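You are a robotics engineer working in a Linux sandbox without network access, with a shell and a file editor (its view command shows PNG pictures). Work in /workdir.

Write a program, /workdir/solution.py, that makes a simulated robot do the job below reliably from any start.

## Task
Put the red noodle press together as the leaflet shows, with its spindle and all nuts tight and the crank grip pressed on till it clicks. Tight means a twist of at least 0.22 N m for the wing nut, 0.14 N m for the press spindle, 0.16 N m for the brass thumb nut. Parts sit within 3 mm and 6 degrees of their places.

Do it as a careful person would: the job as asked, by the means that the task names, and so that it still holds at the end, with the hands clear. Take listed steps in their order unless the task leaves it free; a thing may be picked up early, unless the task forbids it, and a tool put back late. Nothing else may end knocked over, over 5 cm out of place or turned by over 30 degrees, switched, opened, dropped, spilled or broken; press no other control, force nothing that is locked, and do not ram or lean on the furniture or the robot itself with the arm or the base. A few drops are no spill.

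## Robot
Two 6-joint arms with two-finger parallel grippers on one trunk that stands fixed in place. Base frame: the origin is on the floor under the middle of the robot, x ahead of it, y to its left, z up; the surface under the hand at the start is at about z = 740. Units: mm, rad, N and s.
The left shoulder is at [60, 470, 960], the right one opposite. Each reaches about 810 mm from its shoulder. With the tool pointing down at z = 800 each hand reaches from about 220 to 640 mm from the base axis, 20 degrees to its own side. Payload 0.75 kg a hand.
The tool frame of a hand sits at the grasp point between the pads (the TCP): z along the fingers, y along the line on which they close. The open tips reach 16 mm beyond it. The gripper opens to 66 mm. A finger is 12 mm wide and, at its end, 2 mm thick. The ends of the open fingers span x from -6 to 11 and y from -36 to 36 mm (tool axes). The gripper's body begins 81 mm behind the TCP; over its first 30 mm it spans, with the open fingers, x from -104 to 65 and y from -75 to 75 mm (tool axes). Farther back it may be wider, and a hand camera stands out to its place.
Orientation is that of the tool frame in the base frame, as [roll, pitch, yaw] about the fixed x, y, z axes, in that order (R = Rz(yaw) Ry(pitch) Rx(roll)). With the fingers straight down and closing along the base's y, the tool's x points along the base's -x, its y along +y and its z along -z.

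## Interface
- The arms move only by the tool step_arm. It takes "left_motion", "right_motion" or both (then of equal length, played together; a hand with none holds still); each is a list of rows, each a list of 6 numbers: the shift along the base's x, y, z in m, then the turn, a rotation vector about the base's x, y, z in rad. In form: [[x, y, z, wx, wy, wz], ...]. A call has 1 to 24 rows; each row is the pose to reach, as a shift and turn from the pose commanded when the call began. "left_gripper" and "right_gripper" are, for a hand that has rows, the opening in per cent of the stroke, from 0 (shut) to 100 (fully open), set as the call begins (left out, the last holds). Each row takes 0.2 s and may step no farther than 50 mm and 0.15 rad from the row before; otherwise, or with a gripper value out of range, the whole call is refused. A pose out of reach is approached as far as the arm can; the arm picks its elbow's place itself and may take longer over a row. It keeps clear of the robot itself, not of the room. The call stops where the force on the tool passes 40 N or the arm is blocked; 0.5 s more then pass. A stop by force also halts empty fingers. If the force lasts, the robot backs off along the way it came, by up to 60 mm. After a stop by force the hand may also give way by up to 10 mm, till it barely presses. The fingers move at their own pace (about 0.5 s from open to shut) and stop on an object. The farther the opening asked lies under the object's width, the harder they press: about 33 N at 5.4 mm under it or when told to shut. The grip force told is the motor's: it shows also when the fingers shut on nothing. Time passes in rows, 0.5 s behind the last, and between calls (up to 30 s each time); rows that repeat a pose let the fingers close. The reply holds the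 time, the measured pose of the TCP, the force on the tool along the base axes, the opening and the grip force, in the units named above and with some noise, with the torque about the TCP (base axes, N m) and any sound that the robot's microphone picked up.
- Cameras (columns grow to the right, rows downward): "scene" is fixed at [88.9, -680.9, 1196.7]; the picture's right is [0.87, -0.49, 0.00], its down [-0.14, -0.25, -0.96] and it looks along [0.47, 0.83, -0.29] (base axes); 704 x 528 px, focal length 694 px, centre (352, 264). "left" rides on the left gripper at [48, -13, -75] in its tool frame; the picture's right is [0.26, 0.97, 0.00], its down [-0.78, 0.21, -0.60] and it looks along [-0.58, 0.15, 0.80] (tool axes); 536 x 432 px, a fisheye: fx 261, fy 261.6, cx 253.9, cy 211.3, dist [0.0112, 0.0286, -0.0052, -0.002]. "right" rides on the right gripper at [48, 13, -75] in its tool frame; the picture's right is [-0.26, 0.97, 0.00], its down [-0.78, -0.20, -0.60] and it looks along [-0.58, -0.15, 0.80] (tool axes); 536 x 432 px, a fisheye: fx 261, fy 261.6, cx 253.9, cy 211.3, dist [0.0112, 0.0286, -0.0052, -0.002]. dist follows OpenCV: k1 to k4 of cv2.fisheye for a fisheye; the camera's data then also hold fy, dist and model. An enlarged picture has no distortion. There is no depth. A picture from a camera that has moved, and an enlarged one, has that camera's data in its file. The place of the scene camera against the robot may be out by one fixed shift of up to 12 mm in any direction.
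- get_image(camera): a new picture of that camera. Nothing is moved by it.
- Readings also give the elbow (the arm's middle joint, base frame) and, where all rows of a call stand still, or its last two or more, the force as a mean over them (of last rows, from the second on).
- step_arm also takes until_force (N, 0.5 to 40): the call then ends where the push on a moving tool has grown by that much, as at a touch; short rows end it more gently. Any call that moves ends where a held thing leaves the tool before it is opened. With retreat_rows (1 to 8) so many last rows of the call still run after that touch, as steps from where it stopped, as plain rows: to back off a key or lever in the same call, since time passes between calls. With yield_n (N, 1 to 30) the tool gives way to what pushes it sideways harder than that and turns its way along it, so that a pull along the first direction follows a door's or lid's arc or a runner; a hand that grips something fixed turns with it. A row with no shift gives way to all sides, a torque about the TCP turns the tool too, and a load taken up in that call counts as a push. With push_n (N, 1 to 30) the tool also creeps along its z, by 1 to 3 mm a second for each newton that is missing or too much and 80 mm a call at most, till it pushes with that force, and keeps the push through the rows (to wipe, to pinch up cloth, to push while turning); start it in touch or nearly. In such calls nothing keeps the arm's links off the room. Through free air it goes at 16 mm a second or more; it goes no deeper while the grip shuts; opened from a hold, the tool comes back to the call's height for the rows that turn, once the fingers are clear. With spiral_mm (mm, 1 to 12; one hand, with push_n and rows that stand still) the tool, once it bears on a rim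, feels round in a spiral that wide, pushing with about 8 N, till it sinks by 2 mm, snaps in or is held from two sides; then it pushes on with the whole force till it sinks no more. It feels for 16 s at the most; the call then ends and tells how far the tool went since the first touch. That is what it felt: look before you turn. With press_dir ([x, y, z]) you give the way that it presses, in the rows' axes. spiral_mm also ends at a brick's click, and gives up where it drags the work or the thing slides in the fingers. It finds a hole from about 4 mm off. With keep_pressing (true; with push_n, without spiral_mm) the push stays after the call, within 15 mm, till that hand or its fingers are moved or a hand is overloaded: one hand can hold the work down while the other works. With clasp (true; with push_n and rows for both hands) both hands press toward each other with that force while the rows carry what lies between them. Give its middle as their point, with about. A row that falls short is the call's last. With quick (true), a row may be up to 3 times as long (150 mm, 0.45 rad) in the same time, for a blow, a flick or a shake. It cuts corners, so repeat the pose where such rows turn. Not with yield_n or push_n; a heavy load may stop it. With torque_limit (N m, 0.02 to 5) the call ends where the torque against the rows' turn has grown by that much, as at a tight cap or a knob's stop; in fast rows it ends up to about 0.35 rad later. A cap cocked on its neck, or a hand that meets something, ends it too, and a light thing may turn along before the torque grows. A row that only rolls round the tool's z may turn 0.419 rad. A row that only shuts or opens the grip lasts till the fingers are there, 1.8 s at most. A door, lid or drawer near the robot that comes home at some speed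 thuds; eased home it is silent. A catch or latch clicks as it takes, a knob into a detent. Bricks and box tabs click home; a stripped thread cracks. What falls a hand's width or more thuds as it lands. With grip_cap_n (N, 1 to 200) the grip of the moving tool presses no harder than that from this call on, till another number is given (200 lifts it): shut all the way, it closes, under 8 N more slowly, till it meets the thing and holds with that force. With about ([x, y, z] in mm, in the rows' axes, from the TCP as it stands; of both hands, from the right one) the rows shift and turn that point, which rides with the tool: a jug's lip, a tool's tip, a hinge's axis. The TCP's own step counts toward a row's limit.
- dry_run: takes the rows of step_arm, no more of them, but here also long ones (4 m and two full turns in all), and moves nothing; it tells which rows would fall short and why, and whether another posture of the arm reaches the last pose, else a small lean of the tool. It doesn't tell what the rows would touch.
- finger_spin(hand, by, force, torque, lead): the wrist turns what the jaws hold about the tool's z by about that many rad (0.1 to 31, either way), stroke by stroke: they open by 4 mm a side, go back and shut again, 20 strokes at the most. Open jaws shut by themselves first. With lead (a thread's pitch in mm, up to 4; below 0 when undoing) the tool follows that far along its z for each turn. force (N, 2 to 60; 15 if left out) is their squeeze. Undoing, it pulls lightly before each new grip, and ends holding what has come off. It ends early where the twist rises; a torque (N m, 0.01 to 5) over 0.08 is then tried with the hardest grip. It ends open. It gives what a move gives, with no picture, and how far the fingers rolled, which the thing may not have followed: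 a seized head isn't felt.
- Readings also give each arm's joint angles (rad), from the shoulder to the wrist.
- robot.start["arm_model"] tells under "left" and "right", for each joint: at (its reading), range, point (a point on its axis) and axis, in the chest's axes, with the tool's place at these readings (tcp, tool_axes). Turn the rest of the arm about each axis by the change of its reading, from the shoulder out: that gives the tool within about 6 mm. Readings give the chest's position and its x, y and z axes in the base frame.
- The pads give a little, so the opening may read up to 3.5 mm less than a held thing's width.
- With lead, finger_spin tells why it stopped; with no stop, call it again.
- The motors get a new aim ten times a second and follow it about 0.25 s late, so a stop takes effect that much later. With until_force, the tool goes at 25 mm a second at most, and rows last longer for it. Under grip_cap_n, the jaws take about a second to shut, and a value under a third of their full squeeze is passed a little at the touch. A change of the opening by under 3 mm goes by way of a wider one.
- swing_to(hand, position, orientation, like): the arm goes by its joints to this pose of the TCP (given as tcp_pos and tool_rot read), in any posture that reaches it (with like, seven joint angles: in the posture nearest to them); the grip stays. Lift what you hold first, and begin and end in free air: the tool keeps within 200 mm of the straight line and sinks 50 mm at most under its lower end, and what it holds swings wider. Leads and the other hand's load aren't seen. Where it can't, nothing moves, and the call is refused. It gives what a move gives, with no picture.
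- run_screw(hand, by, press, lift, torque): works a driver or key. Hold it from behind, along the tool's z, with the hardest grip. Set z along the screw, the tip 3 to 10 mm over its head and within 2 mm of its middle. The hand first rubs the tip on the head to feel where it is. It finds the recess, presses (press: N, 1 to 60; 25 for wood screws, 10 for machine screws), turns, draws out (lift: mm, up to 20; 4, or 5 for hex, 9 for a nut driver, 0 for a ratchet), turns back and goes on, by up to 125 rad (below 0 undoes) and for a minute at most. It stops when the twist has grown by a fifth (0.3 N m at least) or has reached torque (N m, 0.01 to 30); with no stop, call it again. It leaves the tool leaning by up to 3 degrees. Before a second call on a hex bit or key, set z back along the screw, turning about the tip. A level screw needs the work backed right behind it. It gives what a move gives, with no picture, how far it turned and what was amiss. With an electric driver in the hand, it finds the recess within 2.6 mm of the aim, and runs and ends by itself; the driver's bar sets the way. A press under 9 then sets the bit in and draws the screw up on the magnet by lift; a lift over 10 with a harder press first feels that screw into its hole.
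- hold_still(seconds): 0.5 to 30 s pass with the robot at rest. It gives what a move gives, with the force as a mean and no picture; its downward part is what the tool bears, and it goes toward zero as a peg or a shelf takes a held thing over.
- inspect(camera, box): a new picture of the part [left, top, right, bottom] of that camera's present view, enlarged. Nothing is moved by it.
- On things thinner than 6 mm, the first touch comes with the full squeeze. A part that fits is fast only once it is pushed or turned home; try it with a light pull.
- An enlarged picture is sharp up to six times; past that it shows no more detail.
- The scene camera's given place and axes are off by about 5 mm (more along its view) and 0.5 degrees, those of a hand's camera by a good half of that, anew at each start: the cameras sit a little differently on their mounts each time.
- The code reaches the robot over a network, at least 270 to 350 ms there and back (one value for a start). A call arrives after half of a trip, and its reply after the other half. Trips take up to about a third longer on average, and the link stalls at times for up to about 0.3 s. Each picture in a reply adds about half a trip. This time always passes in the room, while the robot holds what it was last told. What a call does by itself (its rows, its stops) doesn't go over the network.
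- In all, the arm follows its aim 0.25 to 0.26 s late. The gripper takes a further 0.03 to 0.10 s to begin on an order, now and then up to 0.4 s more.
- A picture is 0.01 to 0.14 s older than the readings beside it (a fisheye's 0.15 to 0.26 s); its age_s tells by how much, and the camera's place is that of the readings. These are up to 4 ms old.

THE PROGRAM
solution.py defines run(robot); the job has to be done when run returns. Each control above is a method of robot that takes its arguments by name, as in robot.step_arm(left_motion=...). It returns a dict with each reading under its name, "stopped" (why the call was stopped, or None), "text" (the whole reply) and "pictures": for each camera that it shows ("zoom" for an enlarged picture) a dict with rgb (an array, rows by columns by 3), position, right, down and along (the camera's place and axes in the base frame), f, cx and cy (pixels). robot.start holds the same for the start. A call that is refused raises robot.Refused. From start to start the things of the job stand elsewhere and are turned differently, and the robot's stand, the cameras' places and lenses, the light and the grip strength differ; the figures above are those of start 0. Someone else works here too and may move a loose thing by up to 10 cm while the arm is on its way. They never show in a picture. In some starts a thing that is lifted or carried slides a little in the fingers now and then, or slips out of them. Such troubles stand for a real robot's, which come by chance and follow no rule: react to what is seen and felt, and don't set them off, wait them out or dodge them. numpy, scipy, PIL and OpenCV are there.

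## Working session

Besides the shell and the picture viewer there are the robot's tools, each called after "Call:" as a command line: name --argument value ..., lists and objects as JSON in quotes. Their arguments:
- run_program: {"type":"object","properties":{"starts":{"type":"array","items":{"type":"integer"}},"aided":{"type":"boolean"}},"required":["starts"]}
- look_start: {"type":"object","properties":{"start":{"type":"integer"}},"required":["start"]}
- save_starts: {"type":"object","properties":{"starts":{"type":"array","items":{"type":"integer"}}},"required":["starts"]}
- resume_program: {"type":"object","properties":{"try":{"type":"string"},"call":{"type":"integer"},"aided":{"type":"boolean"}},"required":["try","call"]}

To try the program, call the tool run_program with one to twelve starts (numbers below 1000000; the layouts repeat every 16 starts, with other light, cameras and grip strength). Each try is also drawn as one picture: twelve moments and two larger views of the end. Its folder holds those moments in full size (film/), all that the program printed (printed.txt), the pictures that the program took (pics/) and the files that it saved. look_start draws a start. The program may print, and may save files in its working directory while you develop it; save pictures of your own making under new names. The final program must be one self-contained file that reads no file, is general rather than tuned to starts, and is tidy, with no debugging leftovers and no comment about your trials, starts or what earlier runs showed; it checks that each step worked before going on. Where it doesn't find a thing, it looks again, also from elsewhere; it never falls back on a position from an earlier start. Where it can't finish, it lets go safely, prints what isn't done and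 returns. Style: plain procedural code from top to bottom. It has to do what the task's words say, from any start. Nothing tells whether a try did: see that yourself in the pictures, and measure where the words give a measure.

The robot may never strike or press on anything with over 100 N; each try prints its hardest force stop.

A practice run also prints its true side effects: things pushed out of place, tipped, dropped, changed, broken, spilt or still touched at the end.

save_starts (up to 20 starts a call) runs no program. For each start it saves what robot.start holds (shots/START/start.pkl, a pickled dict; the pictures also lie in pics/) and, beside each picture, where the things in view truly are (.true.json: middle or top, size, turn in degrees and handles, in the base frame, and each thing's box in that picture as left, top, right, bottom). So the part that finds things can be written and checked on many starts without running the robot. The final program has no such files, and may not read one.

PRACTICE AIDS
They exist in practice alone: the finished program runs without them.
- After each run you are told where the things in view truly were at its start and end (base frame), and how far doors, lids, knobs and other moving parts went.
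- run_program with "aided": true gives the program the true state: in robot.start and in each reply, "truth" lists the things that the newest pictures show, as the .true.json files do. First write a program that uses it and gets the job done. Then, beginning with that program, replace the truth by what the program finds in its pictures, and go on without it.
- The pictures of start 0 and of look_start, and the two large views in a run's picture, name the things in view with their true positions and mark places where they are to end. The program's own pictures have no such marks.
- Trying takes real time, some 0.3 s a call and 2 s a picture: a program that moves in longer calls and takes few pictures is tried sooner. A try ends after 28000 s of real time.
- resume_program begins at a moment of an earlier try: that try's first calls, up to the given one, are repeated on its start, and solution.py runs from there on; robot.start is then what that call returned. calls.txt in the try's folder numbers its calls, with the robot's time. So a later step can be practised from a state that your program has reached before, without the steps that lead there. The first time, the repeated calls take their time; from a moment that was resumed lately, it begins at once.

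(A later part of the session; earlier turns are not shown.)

```bash
cd /workdir; cat src/d_parts.py src/e_arm.py
```

```text
# ---------------------------------------------------------------- the things of the job
# Each stands upright on z = 0 of its own frame. The stand's x points away from the robot.

POST_Y = 58.0
SQUARE = [(1, 1), (1, -1), (-1, -1), (-1, 1)]
ON_EDGE = frame(turn=(np.pi / 2, 0, 0))
WING = [(7, 2.1), (18.6, 8.3), (19.8, 18.5), (16.5, 21.6), (6.6, 12)]

CORES = {
    "sieve": shape(lathe([(35, 0), (35, 14)]), circle(31.5, 14)),
    "die": lathe([(20.3, 0), (20.3, 6), (27, 6), (27, 16), (20.8, 16), (20.8, 25.5), (18.8, 28)], rims=[0, 2, 3, 5, 6]),
    "ring": hoop(21.3, 27, 0, 6.8),
    "barrel": shape(lathe([(26, 0), (26, 75)]), circle(22.7, 75)),
    "piston": lathe([(19.5, 0), (21, 1.8), (21, 33.1), (20.3, 34)], rims=[1, 2]),
    "cross head": shape(lathe([(12, 16), (12, 20)]), circle(7.3, 20)),
    "wing nut": shape(lathe([(8, 0), (8, 12)]), circle(4.7, 12)),
    "spindle": shape(lathe([(4.3, 0), (5.1, 0.8), (5.1, 22), (5.8, 22), (5.8, 85), (14, 85), (14, 99)], rims=[0, 5, 6]),
                     lathe([(3.85, 120), (3.85, 133), (2.8, 134.3)], rims=[2])),
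    "wheel": shape(hoop(38, 45, 0, 10), lathe([(13, 0), (13, 22)], rims=[1])),
    "thumb nut": shape(lathe([(9, 0), (9, 7), (13.4, 7), (13.4, 18), (11.7, 20)], rims=[0, 2, 4]), circle(4.1, 20)),
    "crank grip": shape(lathe([(8, 0), (8, 22), (9, 29.7), (6, 36)], rims=[0, 3]), {"bulges": [(9, 29.7, (0.13, -0.48))]}),
    "tub": lathe([(26, 0), (26, 56), (28, 56), (28, 68)], rims=[0, 2, 3]),
    "block": shape(box(-30, 30, -30, 30, 0, 49), circle(7.3, 49)),
}
PIN = lathe([(3.2, 10), (3.2, 30)], 40.5, 0)
SHANK = box(-4.75, 4.75, -4.75, 4.75, 99, 120)
DOUGH = shape(circle(22.5, 10), circle(22.5, 55), {"solids": lathe([(22, 10), (22, 55)])["solids"] + hoop(22.7, 26, 0, 75)["solids"]})
SHAPES = {
    **CORES,
    "sieve": shape(CORES["sieve"], box(-87.5, -33, -6.8, 6.8, 0, 16.6)),
    "barrel": shape({**hoop(22.7, 26, 0, 75), "solids": []}, DOUGH),
    "cross head": shape(CORES["cross head"], box(-15, 15, -73, 73, 0, 16),
                        circle(4.8, 16, 0, POST_Y), circle(4.8, 16, 0, -POST_Y)),
    "wing nut": shape(CORES["wing nut"],
                      *[prism([(side * x, z) for x, z in WING], -1.7, 1.7, ON_EDGE) for side in (1, -1)]),
    "spindle": shape(CORES["spindle"], SHANK),
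    "wheel": shape(CORES["wheel"], PIN,
                   *[line((5.4 * a, 5.4 * b, 22), (5.4 * b, -5.4 * a, 22)) for a, b in SQUARE],
                   *[prism([(12, -3.7), (38.5, -3.7), (38.5, 3.7), (12, 3.7)], 1, 7.6, upright(0, 0, 0, k * np.pi / 2))
                     for k in range(4)]),
    "thumb nut": shape(lathe([(9, 0), (9, 7), (13.4, 7), (13.4, 18), (11.5, 20)], rims=[0]),
                       *[circle(r, z, lobes=-0.03) for r, z in ((13.6, 7), (13.6, 18), (11.7, 20), (4.1, 20))]),
    "stand": shape(box(-54.7, 54.7, -89.5, 89.5, 0, 8), box(-36, 36, -72, 72, 62.3, 72), circle(21, 72),
                   box(35.7, 39.8, -40.2, 40.2, 8, 14.8),
                   *[lathe([(4.3, 8), (4.3, 10.4)], 43 * a, 78 * b, [1]) for a, b in SQUARE],
                   *[piece for side in (1, -1) for piece in (
                       box(-29.6, 29.6, side * 50.3, side * 65.3, 8, 62.3),
                       box(-39.8, 35.5, side * 36.5, side * 40.2, 8, 14.8),
                       lathe([(6.3, 72), (6.3, 200.2), (3.7, 200.2), (3.7, 229), (2.9, 230)],
                             0, side * POST_Y, [0, 1, 4]))]),
}
RIMS = {kind: skin(body) for kind, body in SHAPES.items()}
# The turn after which a thing looks the same again; round things aren't listed.
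PERIODS = {"sieve": 2 * np.pi, "cross head": np.pi, "wing nut": np.pi, "spindle": np.pi / 2,
           "wheel": 2 * np.pi, "thumb nut": np.pi / 4, "block": np.pi / 2, "stand": np.pi}
# How a fallen part lies: the point of its axis over its spot, that point's height, and the axis' rise.
FALLEN = {"barrel": (37.5, 26, 0), "piston": (17, 21, 0), "wing nut": (10, 8, 0), "spindle": (67, 12, 6 * DEG),
          "thumb nut": (12, 13.2, 0), "crank grip": (18, 8.6, 2 * DEG), "die": (13, 32, 23 * DEG)}
# These may also land upside down. The die, let go as above, drops on to its foot by itself.
INVERTIBLE = ("die", "barrel", "thumb nut")
# Brightness, redness and blueness against the table, the plainest things first.
TINTS = {"sieve": (-0.38, -0.4, 0.51), "wheel": (-0.8, -0.06, 0.15), "cross head": (-0.54, 0.47, 0.11),
         "ring": (-0.25, 0.4, -0.36), "die": (0.11, 0.06, -0.36), "piston": (0.32, -0.09, 0.12),
         "barrel": (-0.13, -0.04, 0.07), "thumb nut": (-0.19, 0.1, -0.41), "block": (-0.16, 0.08, -0.11),
         "crank grip": (-0.27, 0.07, -0.13), "wing nut": (-0.19, -0.05, 0.1)}
SEARCH_ORDER = tuple(TINTS) + ("spindle",)
# The leaflet's order. Each part has its mate, its seat in the mate's frame, and how far it goes in.
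SEATS = {
    "sieve": ("stand", (0, 0, 8), 0),
    "die": ("stand", (0, 0, 66), 6),
    "ring": ("die", (0, 0, 16), 12),
    "barrel": ("die", (0, 0, 22.8), 5.2),
    "piston": ("barrel", (0, 0, 55), 20),
    "cross head": ("stand", (0, 0, 200.2), 30),
    "wing nut 1": ("stand", (0, POST_Y, 216.2), 14),
    "wing nut 2": ("stand", (0, -POST_Y, 216.2), 14),
    "spindle": ("cross head", (0, 0, -20), 40),
    "wheel": ("spindle", (0, 0, 98.7), 35.5),
    "thumb nut": ("spindle", (0, 0, 120.5), 14),
    "crank grip": ("wheel", (40.5, 0, 10), 20),
}
PARTS = tuple(SEATS)
# The pitch of each thread, and how far above its seat the part meets it.
THREADS = {"wing nut": (1.25, 8.0), "spindle": (4.0, 12.0), "thumb nut": (1.25, 8.0)}
CATCH = 2.5  # how far above its seat the crank grip meets its catch


def kind_of(name):
    return name.rstrip(" 0123456789")


def to_do(job):
    return [name for name in PARTS if name not in job["fitted"]]


def bodies_of(job, without=()):
    """(shape, pose) of all things that stand on the table or sit on the press."""
    return [(SHAPES[kind_of(name)], pose) for name, pose in job["things"].items() if name not in without]


def press_bodies(job, without=None):
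    return [(SHAPES[kind_of(name)], job["things"][name]) for name in ["stand"] + job["fitted"] if name != without]


# ---------------------------------------------------------------- the arm and the room it needs
# Joints: waist, shoulder, elbow, forearm roll, wrist pitch, wrist roll.

UPPER_ARM, FOREARM, HAND = np.array([59.55, 0, 300]), 300.0, 199.74
JOINT_AXES = (2, 1, 1, 2, 1, 2)
JOINT_LOW = np.array([-2.6, -1.6, 0.5, -2.85, 0.25, -2.85])
JOINT_HIGH = np.array([2.6, 1.16, 2.9, 2.85, 2.05, 2.85])
STROKE = 66.0
DECK = (181.0, 837.0)  # front and top of the plate that the arms stand on
TIP = np.array([2.6, 0.0, 16.0])


def turning(axis, angles):
    """Poses turned by the angles about one of the coordinate axes."""
    poses = np.tile(np.eye(4), np.shape(angles) + (1, 1))
    a, b = (axis + 1) % 3, (axis + 2) % 3
    poses[..., a, a] = poses[..., b, b] = np.cos(angles)
    poses[..., b, a] = np.sin(angles)
    poses[..., a, b] = -poses[..., b, a]
    return poses


def links(arm, joints):
    """The frame behind each joint, and last that of the tool."""
    frames, pose = [], frame(arm["shoulder"])
    for index, reach in enumerate((0 * UP, UPPER_ARM, FOREARM * UP, 0 * UP, 0 * UP, HAND * UP)):
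        frames.append(pose @ turning(JOINT_AXES[index], joints[..., index]))
        pose = frames[-1] @ frame(reach)
    return frames + [pose]


def tool_at(arm, joints):
    return links(arm, joints)[-1]


def joints_for(arm, poses):
    """The joints that give the tool these poses, with the elbow up and the wrist bent forward."""
    wrist = poses[..., :3, 3] - HAND * poses[..., :3, 2] - arm["shoulder"]
    upper, kink = length(UPPER_ARM), np.arctan2(UPPER_ARM[0], UPPER_ARM[2])
    waist = np.arctan2(wrist[..., 1], wrist[..., 0])
    bend = np.arccos(np.clip((length(wrist) ** 2 - upper ** 2 - FOREARM ** 2) / (2 * upper * FOREARM), -1, 1))
    rise = (np.arctan2(length(wrist[..., :2]), wrist[..., 2])
            - np.arctan2(FOREARM * np.sin(bend), upper + FOREARM * np.cos(bend)))
    rest = turning(1, -rise - bend) @ turning(2, -waist) @ poses
    return np.stack([waist, rise - kink, bend + kink, np.arctan2(rest[..., 1, 2], rest[..., 0, 2]),
                     np.arccos(np.clip(rest[..., 2, 2], -1, 1)), np.arctan2(rest[..., 2, 1], -rest[..., 2, 0])], -1)


def in_range(joints):
    return np.all((joints > JOINT_LOW) & (joints < JOINT_HIGH), axis=-1)


def strain(joints):
    """A cost for postures in which the arm is nearly stretched or the wrist nearly straight."""
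    return (3 * np.maximum(1.15 - joints[..., 2], 0) ** 2 + 3 * np.maximum(0.7 - joints[..., 4], 0) ** 2
            + 0.05 * joints[..., 3] ** 2 + 0.02 * joints[..., 5] ** 2)


def heading(azimuth, tilt):
    """The tool's turn with its fingers tilted from straight down toward the azimuth, camera below."""
    return turning(2, azimuth) @ turning(1, np.pi - np.asarray(tilt))


def shifted(poses, shift):
    poses = np.array(poses) + np.zeros(np.shape(shift)[:-1] + (4, 4))
    poses[..., :3, 3] += shift
    return poses


def rest_pose(arm):
    return shifted(heading(0, 0.3), arm["shoulder"] + (220, 0, 130))


def other_arm(job, arm):
    return job["arms"][HANDS[1 - HANDS.index(arm["hand"])]]


def finger_corners(opening, z):
    """The corners of both fingers' sections at the given z of the tool."""
    wide = np.interp(z, (-81, -60, -52, 16), (22, 26, 27, 5.6))
    inner, outer = np.interp(z, (-81, 16), (7, 0)), np.interp(z, (-81, -48, 16), (26, 26, 2))
    return np.array([[(TIP[0] + x * wide, side * (opening / 2 + y), z) for x in (-1, 1) for y in (inner, outer)]
                     for side in (1, -1)])


def fingertips(opening):
    """The three edges of each fingertip that the hand's camera sees against the room."""
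    edges = (((7.0, 0, 16.4), (-1.6, 0, 16.4)), ((-2.6, 0.1, 15.4), (-10.4, 2.2, -9.6)), ((8.0, 2, 15.4), (13.5, 12, -9.6)))
    return shape(*[line(*[(x, side * (opening / 2 + y), z) for x, y, z in edge]) for edge in edges for side in (1, -1)])


def fingers(opening):
    """The fingers as a shape that hides things, drawn a little thicker than they are."""
    corners = np.concatenate([finger_corners(opening, z) for z in (-81, -52, 16)], 1)
    swell = 1.2 * np.array([(a, b, c) for a, b in SQUARE for c in (1, -1)])
    return shape({"solids": [solid((finger[:, None] + swell).reshape(-1, 3)) for finger in corners]})


def hand_balls(arm, opening):
    """Balls (x, y, z, radius) in the tool frame that cover the hand."""
    corners = np.stack([finger_corners(opening, z) for z in (16, 9, 2, -6, -14, -23, -32, -41, -50, -60, -70)])
    points = np.concatenate([corners.reshape(-1, 3), corners[:, :, 1::2].mean(2).reshape(-1, 3)])
    thick = corners[4:].reshape(-1, 4, 3)
    flesh = [np.c_[np.einsum("c,ncx->nx", (a, a, 0.5 - a, 0.5 - a), thick), np.ptp(thick[..., 1], axis=1) / 2] for a in (0.14, 0.36)]
    rail = [(x, y, -93, 13) for x in (-8, 13) for y in np.linspace(-66, 66, 9)]
    wrist = [(-8, 0, -120, 25), (8, 0, -120, 25), (0, 0, -145, 32), (0, 0, -172, 33), (0, 0, -200, 38), (-48, 0, -127, 20)]
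    housing = [(x, y, z, 17) for x, z in ((-72, -130), (-90, -115), (-92, -128)) for y in (-10, 10)]
    camera = [(55, arm["lens"][1, 3], -80, 12), (38, arm["lens"][1, 3], -80, 7)]
    return np.r_[np.c_[points, np.zeros(len(points))], flesh[0], flesh[1], rail, wrist, housing, camera]


def distance_to(bodies, points, reach=90.0):
    """Signed distance of the points from the nearest of the bodies, or the reach where none lies within it."""
    reach = reach + np.zeros(points.shape[:-1])
    nearest = reach.copy()
    for body, pose in bodies:
        middle, half = body["bounds"].mean(0), np.ptp(body["bounds"], axis=0) / 2
        beyond = abs(points - carry(pose, middle)) - abs(pose[:3, :3]) @ half
        near = np.maximum(np.maximum(beyond[..., 0], beyond[..., 1]), beyond[..., 2]) < reach
        if near.any():
            x, y, z, dx, dy, dz, radius = np.array(body["blocks"], np.float32).T[:, :, None]
            local = carry(inverse(pose), points[near]).astype(np.float32).T
            x, y, z = abs(local[0] - x) - dx, abs(local[1] - y) - dy, abs(local[2] - z) - dz
            aside = np.hypot(np.maximum(x, 0), np.maximum(y, 0)) + np.minimum(np.maximum(x, y), 0) - radius
            gaps = np.hypot(np.maximum(aside, 0), np.maximum(z, 0)) + np.minimum(np.maximum(aside, z), 0)
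            nearest[near] = np.minimum(nearest[near], gaps.min(0))
    return nearest


def rim_of(kind, pose):
    return carry(pose, RIMS[kind])


def clearance(job, arm, joints, opening, bodies, load=None, enough=24.0):
    """For each posture, the least room between the arm, with its load (name, pose in the tool), and all else."""
    frames = links(arm, joints)
    balls = hand_balls(arm, opening)
    if load:
        points = rim_of(kind_of(load[0]), load[1])
        balls = np.r_[balls, np.c_[points, np.zeros(len(points))]]
    centres = balls[:, :3] @ np.swapaxes(frames[-1][..., :3, :3], -1, -2) + frames[-1][..., None, :3, 3]
    share = np.array([[0.4], [0.55], [0.7], [0.85]])
    forearm = frames[2][..., None, :3, 3] * (1 - share) + frames[3][..., None, :3, 3] * share
    centres = np.concatenate([centres, forearm], -2)
    radii, tips = np.r_[balls[:, 3], [40] * 4], np.r_[balls[:, 2] > 0, [False] * 4]
    x, y, z = np.moveaxis(carry(inverse(job["things"]["stand"]), centres), -1, 0)
    table, leaflet, cupboard = z + 5.5 * tips, 175 + 0.45 * z - x, np.maximum.reduce([370 - y, z - 260, -60 - x])
    unseen = np.maximum(y + 360, z - 110)
    misread = np.minimum(tool_at(arm, joints - arm["offsets"]) - frames[-1], 0)[..., None, :3, 3]
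    deck = ((centres + misread)[..., ::2] - DECK).max(-1)
    parked = length(centres - carry(rest_pose(other_arm(job, arm)), (-20, 0, -90))) - 125
    gaps = np.minimum.reduce([distance_to(bodies, centres, radii + enough), table, leaflet, cupboard, unseen, deck, parked])
    return (gaps + 2.5 * tips - radii).min(-1)
```

```bash
cd /workdir; cat src/f_move.py src/g_look.py
```

```text
# ---------------------------------------------------------------- moving
# An arm's true joints are its readings plus fixed offsets, which are found from pictures.
# Its soft motors are aimed past the goal by their sag and, in the way they turn, their friction.

FRICTION = np.array([0.0053, 0.011, 0.009, 0.0025, 0.003, 0.004])
SOFTNESS = np.array([0, 0.033, 0.035, 0.12, 0.07, 0.27]) / 1000
HAND_WEIGHT = 4.5
JOINT_REACH = np.array([500, 450, 350, 120, 200, 100])  # about how far the hand goes for a radian of each joint


class Setback(Exception):
    """A step didn't work out; the text tells what was seen or felt."""


def sag(arm, joints, middle=(-12, 0, -125)):
    """How far the joints give under the hand's weight, or under as much at another point of the tool."""
    frames = links(arm, joints)
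    weight = frames[-1][..., :3, :] @ (*middle, 1)
    return SOFTNESS * np.stack([(np.cross(weight - pose[..., :3, 3], -UP) * pose[..., :3, axis]).sum(-1)
                                for pose, axis in zip(frames, JOINT_AXES)], -1)


def take_readings(job, reply):
    for hand, arm in job["arms"].items():
        read = np.array(reply[hand + "_joint angles"])[[0, 1, 3, 4, 5, 6]] * arm["signs"]
        pose = frame(reply[hand + "_tcp_pos"], Rotation.from_euler("xyz", reply[hand + "_tool_rot"]).as_rotvec())
        finer = joints_for(arm, pose)
        arm["read"] = finer if abs(finer - read).max() < 0.02 else read
        arm["opening"] = reply[hand + "_gripper_width"]
        arm["force"], arm["moment"] = np.array(reply[hand + "_force"]), np.array(reply[hand + "_moment"])
    job["heard"] += str(reply.get("heard", ""))
    return reply


def joints_now(arm):
    return arm["read"] + arm["offsets"]


def tool_now(arm):
    return tool_at(arm, joints_now(arm))


def forget_aim(arm):
    """After a stop the motors' aim is only roughly known; the next free move tells it better."""
    arm["aim"] = arm["read"] - sag(arm, arm["read"])
    arm["drag"], arm["drift"], arm["trust"] = np.zeros(6), np.zeros(6), 0.15


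def short_rows(arm, start, end):
    """The joints from after start to end, in steps that the robot takes as one row each."""
    a, b = tool_at(arm, start), tool_at(arm, end)
    if length((b - a)[:3, 3]) < 48 and length(rotation_vector(b @ inverse(a))) < 0.147:
        return [end]
    return short_rows(arm, start, (start + end) / 2) + short_rows(arm, (start + end) / 2, end)


def drive(job, arm, path, opening=None, wait=0, since=None, push=0.0):
    """Run through the true joints of the path, a row each, after wait rows for the fingers to move.

    In touch with something the arm lags behind, so since gives the goal of the move before,
    and push the force (N) with which the fingertips are to bear down, for each row or for all.
    """
    path, job["last arm"] = np.reshape(path, (-1, 6)), arm
    aims, before = [arm["aim"]] * wait, joints_now(arm) if since is None else since
    for joints, force in zip(path, np.broadcast_to(push, len(path))):
        arm["drag"] = np.clip(arm["drag"] + (joints - before) / 0.0016, -1, 1)
        give = sag(arm, joints) - sag(arm, joints, TIP) * force / HAND_WEIGHT
        aims.append(joints - arm["offsets"] - give + FRICTION * arm["drag"] - arm["drift"])
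        before = joints
    if abs(np.diff([arm["aim"]] + aims, axis=0)).max(initial=0) > 2.5:
        raise Setback("the %s wrist can't turn that far" % arm["hand"])
    grip = {} if opening is None else {arm["hand"] + "_gripper": float(np.clip(100 * opening / STROKE, 0, 100))}
    rows = [row for start, end in zip([arm["aim"]] + aims, aims) for row in short_rows(arm, start, end)]
    while rows:
        origin, batch, rows = tool_at(arm, arm["aim"]), rows[:24], rows[24:]
        motion = [np.r_[(pose - origin)[:3, 3] / 1000, rotation_vector(pose @ inverse(origin))].tolist()
                  for pose in tool_at(arm, np.array(batch))]
        reply = take_readings(job, job["robot"].step_arm(**{arm["hand"] + "_motion": motion}, **grip))
        arm["aim"] = batch[-1]
        if "as far as the arm can" in reply["text"]:
            reply["stopped"] = reply["stopped"] or "out of reach"
        if reply["stopped"]:
            forget_aim(arm)
            return reply
    if since is None and len(path):
        surprise = arm["read"] - sag(arm, arm["read"]) - arm["aim"] + FRICTION * arm["drag"] - arm["drift"]
        arm["drift"] += surprise - arm["trust"] * np.clip(surprise, -0.01, 0.01)
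        arm["trust"] = min(arm["trust"] + 0.25, 0.65)
    return reply


def go(job, arm, path, opening=None, wait=0, since=None, push=0.0):
    """Drive a path on which nothing should stop the hand."""
    reply = drive(job, arm, path, opening, wait, since, push)
    if reply["stopped"]:
        arm["snags"] += [joints_now(arm)] * ("left the tool" not in reply["stopped"])
        raise Setback("the %s hand was stopped: %s" % (arm["hand"], reply["stopped"]))
    if arm["load"] and opening is None and arm["opening"] < arm["width"] - 4:
        arm["width"] = arm["opening"]
        raise Setback("the %s has shifted in the fingers" % kind_of(arm["load"][0]))


def straight(arm, start, end, step=12.0):
    """The joints along the straight way between two poses of the tool, the start left out."""
    shift, turn = (end - start)[:3, 3], rotation_vector(end @ inverse(start))
    count = int(max(length(shift), 250 * length(turn)) / step) + 1
    return joints_for(arm, np.array([about(start[:3, 3], shift * k / count, turn * k / count) @ start
                                     for k in range(1, count + 1)]))


def along_path(path, scale, marks):
    """The joints at these marks of a scale that runs along the path."""
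    return np.stack([np.interp(marks, scale, joint) for joint in path.T], 1)


def kept_level(arm, path):
    """The path with the tool tilted so that its load doesn't sway on the way, if the arm can do so."""
    poses = tool_at(arm, path)
    ups = (poses[:, :3, :3] @ np.linspace(poses[0, 2, :3], poses[-1, 2, :3], len(path))[..., None])[..., 0]
    axes = np.cross(ups, UP)
    turns = axes * (np.arctan2(length(axes), ups[:, 2]) / (length(axes) + 1e-12))[:, None]
    poses[:, :3, :3] = Rotation.from_rotvec(turns).as_matrix() @ poses[:, :3, :3]
    level = joints_for(arm, poses)
    smooth = abs(np.diff(level, axis=0)).max() < 4 * abs(path[1] - path[0]).max()
    return level if smooth and in_range(level).all() and level[:, 2].min() > min(path[:, 2].min() - 0.01, 0.85) else path


def sweep(arm, start, end, step):
    """Evenly spaced joints from start to end, so that the tool goes about step mm between them."""
    path = np.linspace(start, end, 17)
    path = kept_level(arm, path) if arm["load"] else path
    poses = tool_at(arm, path)
    turns = Rotation.from_matrix(poses[1:, :3, :3] @ np.swapaxes(poses[:-1, :3, :3], 1, 2)).magnitude()
    legs = np.maximum.reduce([length(np.diff(poses[:, :3, 3], axis=0)), 310 * turns, 150 * abs(np.diff(path, axis=0)).max(1)])
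    gone = np.r_[0, np.cumsum(legs)]
    return along_path(path, gone, np.linspace(0, gone[-1], int(gone[-1] / step) + 2)[1:])


def glide(job, arm, pose, step):
    go(job, arm, straight(arm, tool_now(arm), pose, step))


def settle(job, arm, pose, within, point=(0, 0, 8), tries=6):
    """Go to the pose in free air and nudge till the given point of the tool is about that near."""
    for attempt in range(tries):
        glide(job, arm, pose, 8.0)
        miss = length((carry(tool_now(arm), point) - carry(pose, point)) * (1, 1, 0.6))
        if miss < within + 0.1 * attempt:
            break
        if miss > 5 and attempt > 1:
            arm["snags"].append(joints_now(arm))
            raise Setback("the %s hand stays %.0f mm off its goal" % (arm["hand"], miss))


def clear_chain(job, arm, stops, opening, grades, tolls):
    """The shortest chain of clear legs from the first of the stops to the second, or None.

    Each leg tried is graded as ample, tight, narrow or barred, and pays that grade's toll; 0 rules it out.
    Legs that pass near a barred spot grow dearer, so that the search soon turns elsewhere.
    """
    bodies = bodies_of(job)
    room = clearance(job, arm, stops, opening, bodies, arm["load"])
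    spans = (stops - stops[:, None]) * JOINT_REACH
    costs = length(spans) + 60
    costs[2:][room[2:] < min(7, room[:2].min())] = 0
    for leg, grade in grades.items():
        costs[leg] *= tolls[grade]
    for _ in range(150):
        way, previous = dijkstra(costs, indices=0, return_predecessors=True)
        if np.isinf(way[1]):
            break
        chain = [1]
        while chain[0]:
            chain.insert(0, previous[chain[0]])
        legs = [leg for leg in zip(chain, chain[1:]) if leg not in grades]
        if not legs:
            return stops[chain]
        for a, b in legs:
            path = sweep(arm, stops[a], stops[b], 10)
            gone, along = 10 * np.arange(1, len(path) + 1), clearance(job, arm, path, opening, bodies, arm["load"])
            grades[a, b] = sum(np.any(along < np.minimum(np.minimum(room[a] + rise * gone, room[b] + rise * (gone[-1] - gone))
                                                         - 2.5, most)) for rise, most in ((0.1, 18), (0.025, 11), (0, 5)))
            costs[a, b] *= tolls[grades[a, b]]
            if along.min() < 0:
                spot = ((path[along.argmin()] - stops) * JOINT_REACH)[:, None]
                share = np.clip((spot * spans).sum(-1) / (length(spans) ** 2 + 1), 0, 1)
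                costs *= 1 + 0.3 * np.exp(-(length(spot - share[..., None] * spans) / (40 - 2 * along.min())) ** 2)
    return None


def route(job, arm, goal, opening):
    """Waypoints in joints from here to the goal that keep clear of everything known."""
    stops = [joints_now(arm), goal]
    ends, poses = tool_at(arm, np.array(stops)), []
    for pose in ends:
        inward, back = (arm["shoulder"] - pose[:3, 3]) * (1, 1, 0), -pose[:3, 2] * (1, 1, 0)
        poses += [shifted(pose, shift) for shift in (
            40 * UP, 125 * UP, 80 * UP - 40 * pose[:3, 2], 30 * UP - 90 * pose[:3, 2], 120 * back, (-70, 0, 0), (-120, 0, 30),
            (-170, 0, 90), 160 * UP + 0.1 * inward, 280 * UP + 0.25 * inward, 60 * UP + 0.25 * inward)]
    poses += [shifted(heading(0, 0.3), (x, y * arm["shoulder"][1], 1080)) for x in (220, 330) for y in (0.2, 0.7)]
    chance, grades = job["chance"], {}
    for spread, narrow in ((30, 0), (50, 0), (80, 1.8), (120, 1.8), (0, 1.6)):
        stops += [joints for joints in joints_for(arm, np.array(poses)) if in_range(joints)]
        chain = clear_chain(job, arm, np.array(stops), opening, grades, (1, 1.6, narrow, 0))
        if chain is not None:
            return chain
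        poses = [about(pose[:3, 3], spread * chance.normal((-0.5, 0, 0.7), 0.8), spread * chance.normal(0, 0.003, 3)) @ pose
                 for pose in ends for _ in range(25)]
    raise Setback("there is no clear way for the hand")


def travel(job, arm, pose, opening=None):
    """Take the tool to the pose by a clear way, the slower the less room there is, with the other arm out of it."""
    if length((pose - rest_pose(arm))[:3, 3]) > 1:
        park(job, other_arm(job, arm))
    widest = max(arm["opening"], opening or 0)
    stops = route(job, arm, joints_for(arm, pose), widest)
    path = np.concatenate([stops[:1]] + [sweep(arm, a, b, 4.0) for a, b in zip(stops, stops[1:])])
    pace = np.clip(1.5 * clearance(job, arm, path, widest, bodies_of(job), arm["load"]), 12, 24 if arm["load"] else 36)
    rows = np.cumsum(4.0 / pace) - 4.0 / pace[0]
    marks = np.r_[np.arange(1, rows[-1] - 0.6), np.maximum(rows[-1] - (0.3, 0.05, 0), 0)]
    go(job, arm, along_path(path, rows, marks), opening)


def park(job, arm):
    if length((tool_now(arm) - rest_pose(arm))[:3, 3]) > 40:
        travel(job, arm, rest_pose(arm))


def start_job(robot):
    job = {"robot": robot, "arms": {}, "things": {}, "fitted": [], "cleared": [], "misses": [], "touched": set(),
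           "headroom": 180, "heard": "", "chance": np.random.default_rng(0)}
    for hand in HANDS:
        job["arms"][hand] = {
            "hand": hand, "signs": np.array([-1, 1, 1, -1, 1, -1]) if hand == "left" else np.ones(6),
            "shoulder": np.add(robot.start["arm_model"][hand]["point"][1], robot.start["chest position"]).round(),
            "offsets": np.zeros(6), "mount": np.eye(4), "sightings": [], "finger sightings": [], "snags": [], "load": None}
    take_readings(job, robot.start)
    for hand, arm in job["arms"].items():
        arm["lens"] = inverse(tool_at(arm, arm["read"])) @ prepare(robot.start["pictures"][hand])["pose"]
        arm["optics"] = {key: value for key, value in robot.start["pictures"][hand].items() if key != "rgb"}
        forget_aim(arm)
        arm["trust"] = 0.65
    return job


# ---------------------------------------------------------------- looking

def camera_now(arm):
    return {**arm["optics"], "pose": tool_now(arm) @ arm["mount"] @ arm["lens"]}


def place_view(arm, view):
    """Give a hand camera's view its true pose, as far as the arm is calibrated by now."""
    tool = tool_at(arm, view["read"] + arm["offsets"]) @ arm["mount"]
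    view["pose"] = tool @ inverse(tool_at(arm, view["read"])) @ view["told"]
    view["fingers"] = [(fingers(view["opening"]), tool_at(arm, view["read"] + arm["offsets"]))]
    return view


def photograph(job, arm, points=None, border=12):
    """A view from the hand's camera, enlarged to the given points if these lie close enough together."""
    if points is not None:
        pixels = np.clip(project(camera_now(arm), points), 0, (536, 432))
        middle, half = (pixels.max(0) + pixels.min(0)) / 2, np.maximum(np.ptp(pixels, axis=0) / 2 + border, 40)
    if points is None or half.max() > 175:
        picture = job["robot"].get_image(camera=arm["hand"])["pictures"][arm["hand"]]
    else:
        window = np.clip(np.r_[middle - half, middle + half], 0, (536, 432, 536, 432))
        picture = job["robot"].inspect(camera=arm["hand"], box=[int(v) for v in window])["pictures"]["zoom"]
    view = prepare(picture)
    view.update(hand=arm["hand"], read=arm["read"], opening=arm["opening"], told=view["pose"])
    return place_view(arm, view)


def ball_points(middle, radius):
    return middle + radius * np.r_[np.eye(3), -np.eye(3)]


def viewpoint(job, arm, target, distance, elevation, swing=0.0, roll=0.0):
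    """The pose of the tool that comes nearest to seeing the target from the wished side, above the fingertips."""
    radial = np.arctan2(*(target - arm["shoulder"])[1::-1])
    changes = np.stack(np.meshgrid(np.arange(-4, 5) * 0.15, np.arange(-4, 4) * 0.1, np.arange(4) * 0.15), -1).reshape(-1, 3)
    turns = heading(radial + swing + changes[:, 0], np.pi / 2 - elevation - changes[:, 1] - 0.3) @ turning(2, roll)
    sight = turns[:, :3, :3] @ ((-0.2, 0.22 * np.sign(arm["lens"][1, 3]), 0.95) if arm["load"] else (-0.3, 0, 0.95))
    poses = shifted(turns, target - sight * distance * (1 + changes[:, 2:]) - turns[:, :3, :3] @ arm["lens"][:3, 3])
    joints = joints_for(arm, poses)
    costs = np.where(in_range(joints), (changes ** 2) @ (1, 2, 2) + 0.3 * strain(joints), np.inf)
    for index in np.argsort(costs)[:80]:
        if (np.isfinite(costs[index]) and poses[index, 2, 3] > TABLE + job["headroom"]
                and clearance(job, arm, joints[index], STROKE, bodies_of(job), arm["load"], 32) > 30):
            return poses[index]
    return None


def view_from(job, arm, target, distance, elevation, swing=0.0, roll=0.0, spread=0.5):
    """Go to such a viewpoint and take in what lies within the spread (rad) of the target."""
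    pose = viewpoint(job, arm, target, distance, elevation, swing, roll)
    if pose is None:
        return None
    try:
        travel(job, arm, pose, None if arm["load"] else STROKE)
    except Setback:
        if arm["load"]:
            raise
        return None
    view = photograph(job, arm, ball_points(target, spread * length(target - camera_now(arm)["pose"][:3, 3])), 0)
    if arm["load"]:
        view["fingers"].append((SHAPES[kind_of(arm["load"][0])], tool_now(arm) @ arm["load"][1]))
    return view


def calibrate(job):
    """Find the stand's place, the joints' offsets and the cameras' seats that best explain all sightings."""
    stand = job["things"]["stand"]
    spreads = np.r_[15, 15, 0.1, np.tile([0.03] * 3 + [0.08] * 3 + [4] * 3 + [0.005] * 3, 2)]
    start = job.setdefault("calibration", np.zeros(27))
    guess = job.setdefault("stand guess", stand)

    def apply(values):
        values = values * spreads
        job["things"]["stand"] = upright(*(guess[:2, 3] + values[:2]), TABLE, yaw_of(guess) + values[2])
        for arm, own in zip(job["arms"].values(), values[3:].reshape(2, 12)):
            arm["offsets"], arm["mount"] = own[:6], about(arm["lens"][:3, 3], own[6:9], own[9:])

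    def misfit(values):
        apply(values)
        gaps = [values]
        for arm in job["arms"].values():
            for seen, weights in arm["finger sightings"]:
                gap = arm["mount"] @ seen
                gaps.append(weights @ np.r_[carry(gap, TIP) - TIP, rotation_vector(gap)])
            for read, seen, weights in arm["sightings"]:
                gap = tool_at(arm, read + arm["offsets"]) @ arm["mount"] @ seen @ inverse(job["things"]["stand"])
                pivot = tool_at(arm, read)[:3, 3]
                gaps.append(weights @ np.r_[carry(gap, pivot) - pivot, rotation_vector(gap)])
        return np.concatenate(gaps)

    job["calibration"] = least_squares(misfit, start, loss="soft_l1", f_scale=2, ftol=1e-4).x
    apply(job["calibration"])


def weights_for(covariance, slack):
    return np.linalg.inv(np.linalg.cholesky(covariance + np.diag(np.repeat(slack, 3)) ** 2))


def sight_fingers(job, arm):
    """Find the fingertips in the hand's own camera, which tells how that sits on the hand."""
    view = photograph(job, arm, carry(tool_now(arm), finger_corners(arm["opening"], 16).reshape(-1, 3)), 45)
    view["pose"] = inverse(tool_at(arm, view["read"])) @ view["told"]
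    freedom = np.diag([5] * 3 + [0.005] * 3)
    motion, share, spread = locate(view, [(fingertips(arm["opening"]), np.eye(4))], TIP, freedom, tries=8)
    if share > 0.65:
        arm["finger sightings"].append((motion, weights_for(spread, (0.3, 0.01))))
        calibrate(job)


def sight_stand(job, arm, view):
    """Find the stand in a hand camera's view and let that improve the calibration."""
    doubt = (1.0, 0.4, 0.25)[min(len(arm["sightings"]), 2)]
    pivot, stand = tool_at(arm, view["read"])[:3, 3], job["things"]["stand"]
    for scale in (doubt, 1.3):
        motion, share, spread = locate(view, [(SHAPES["stand"], stand)], pivot,
                                       scale * np.diag([12, 12, 9, 0.06, 0.06, 0.06]), view["fingers"], 8)
        if share > 0.52:
            tool = tool_at(arm, view["read"] + arm["offsets"]) @ arm["mount"]
            arm["sightings"].append((view["read"], inverse(tool) @ motion @ stand, weights_for(spread, (0.4, 0.002))))
            calibrate(job)
            return True
    return False
```

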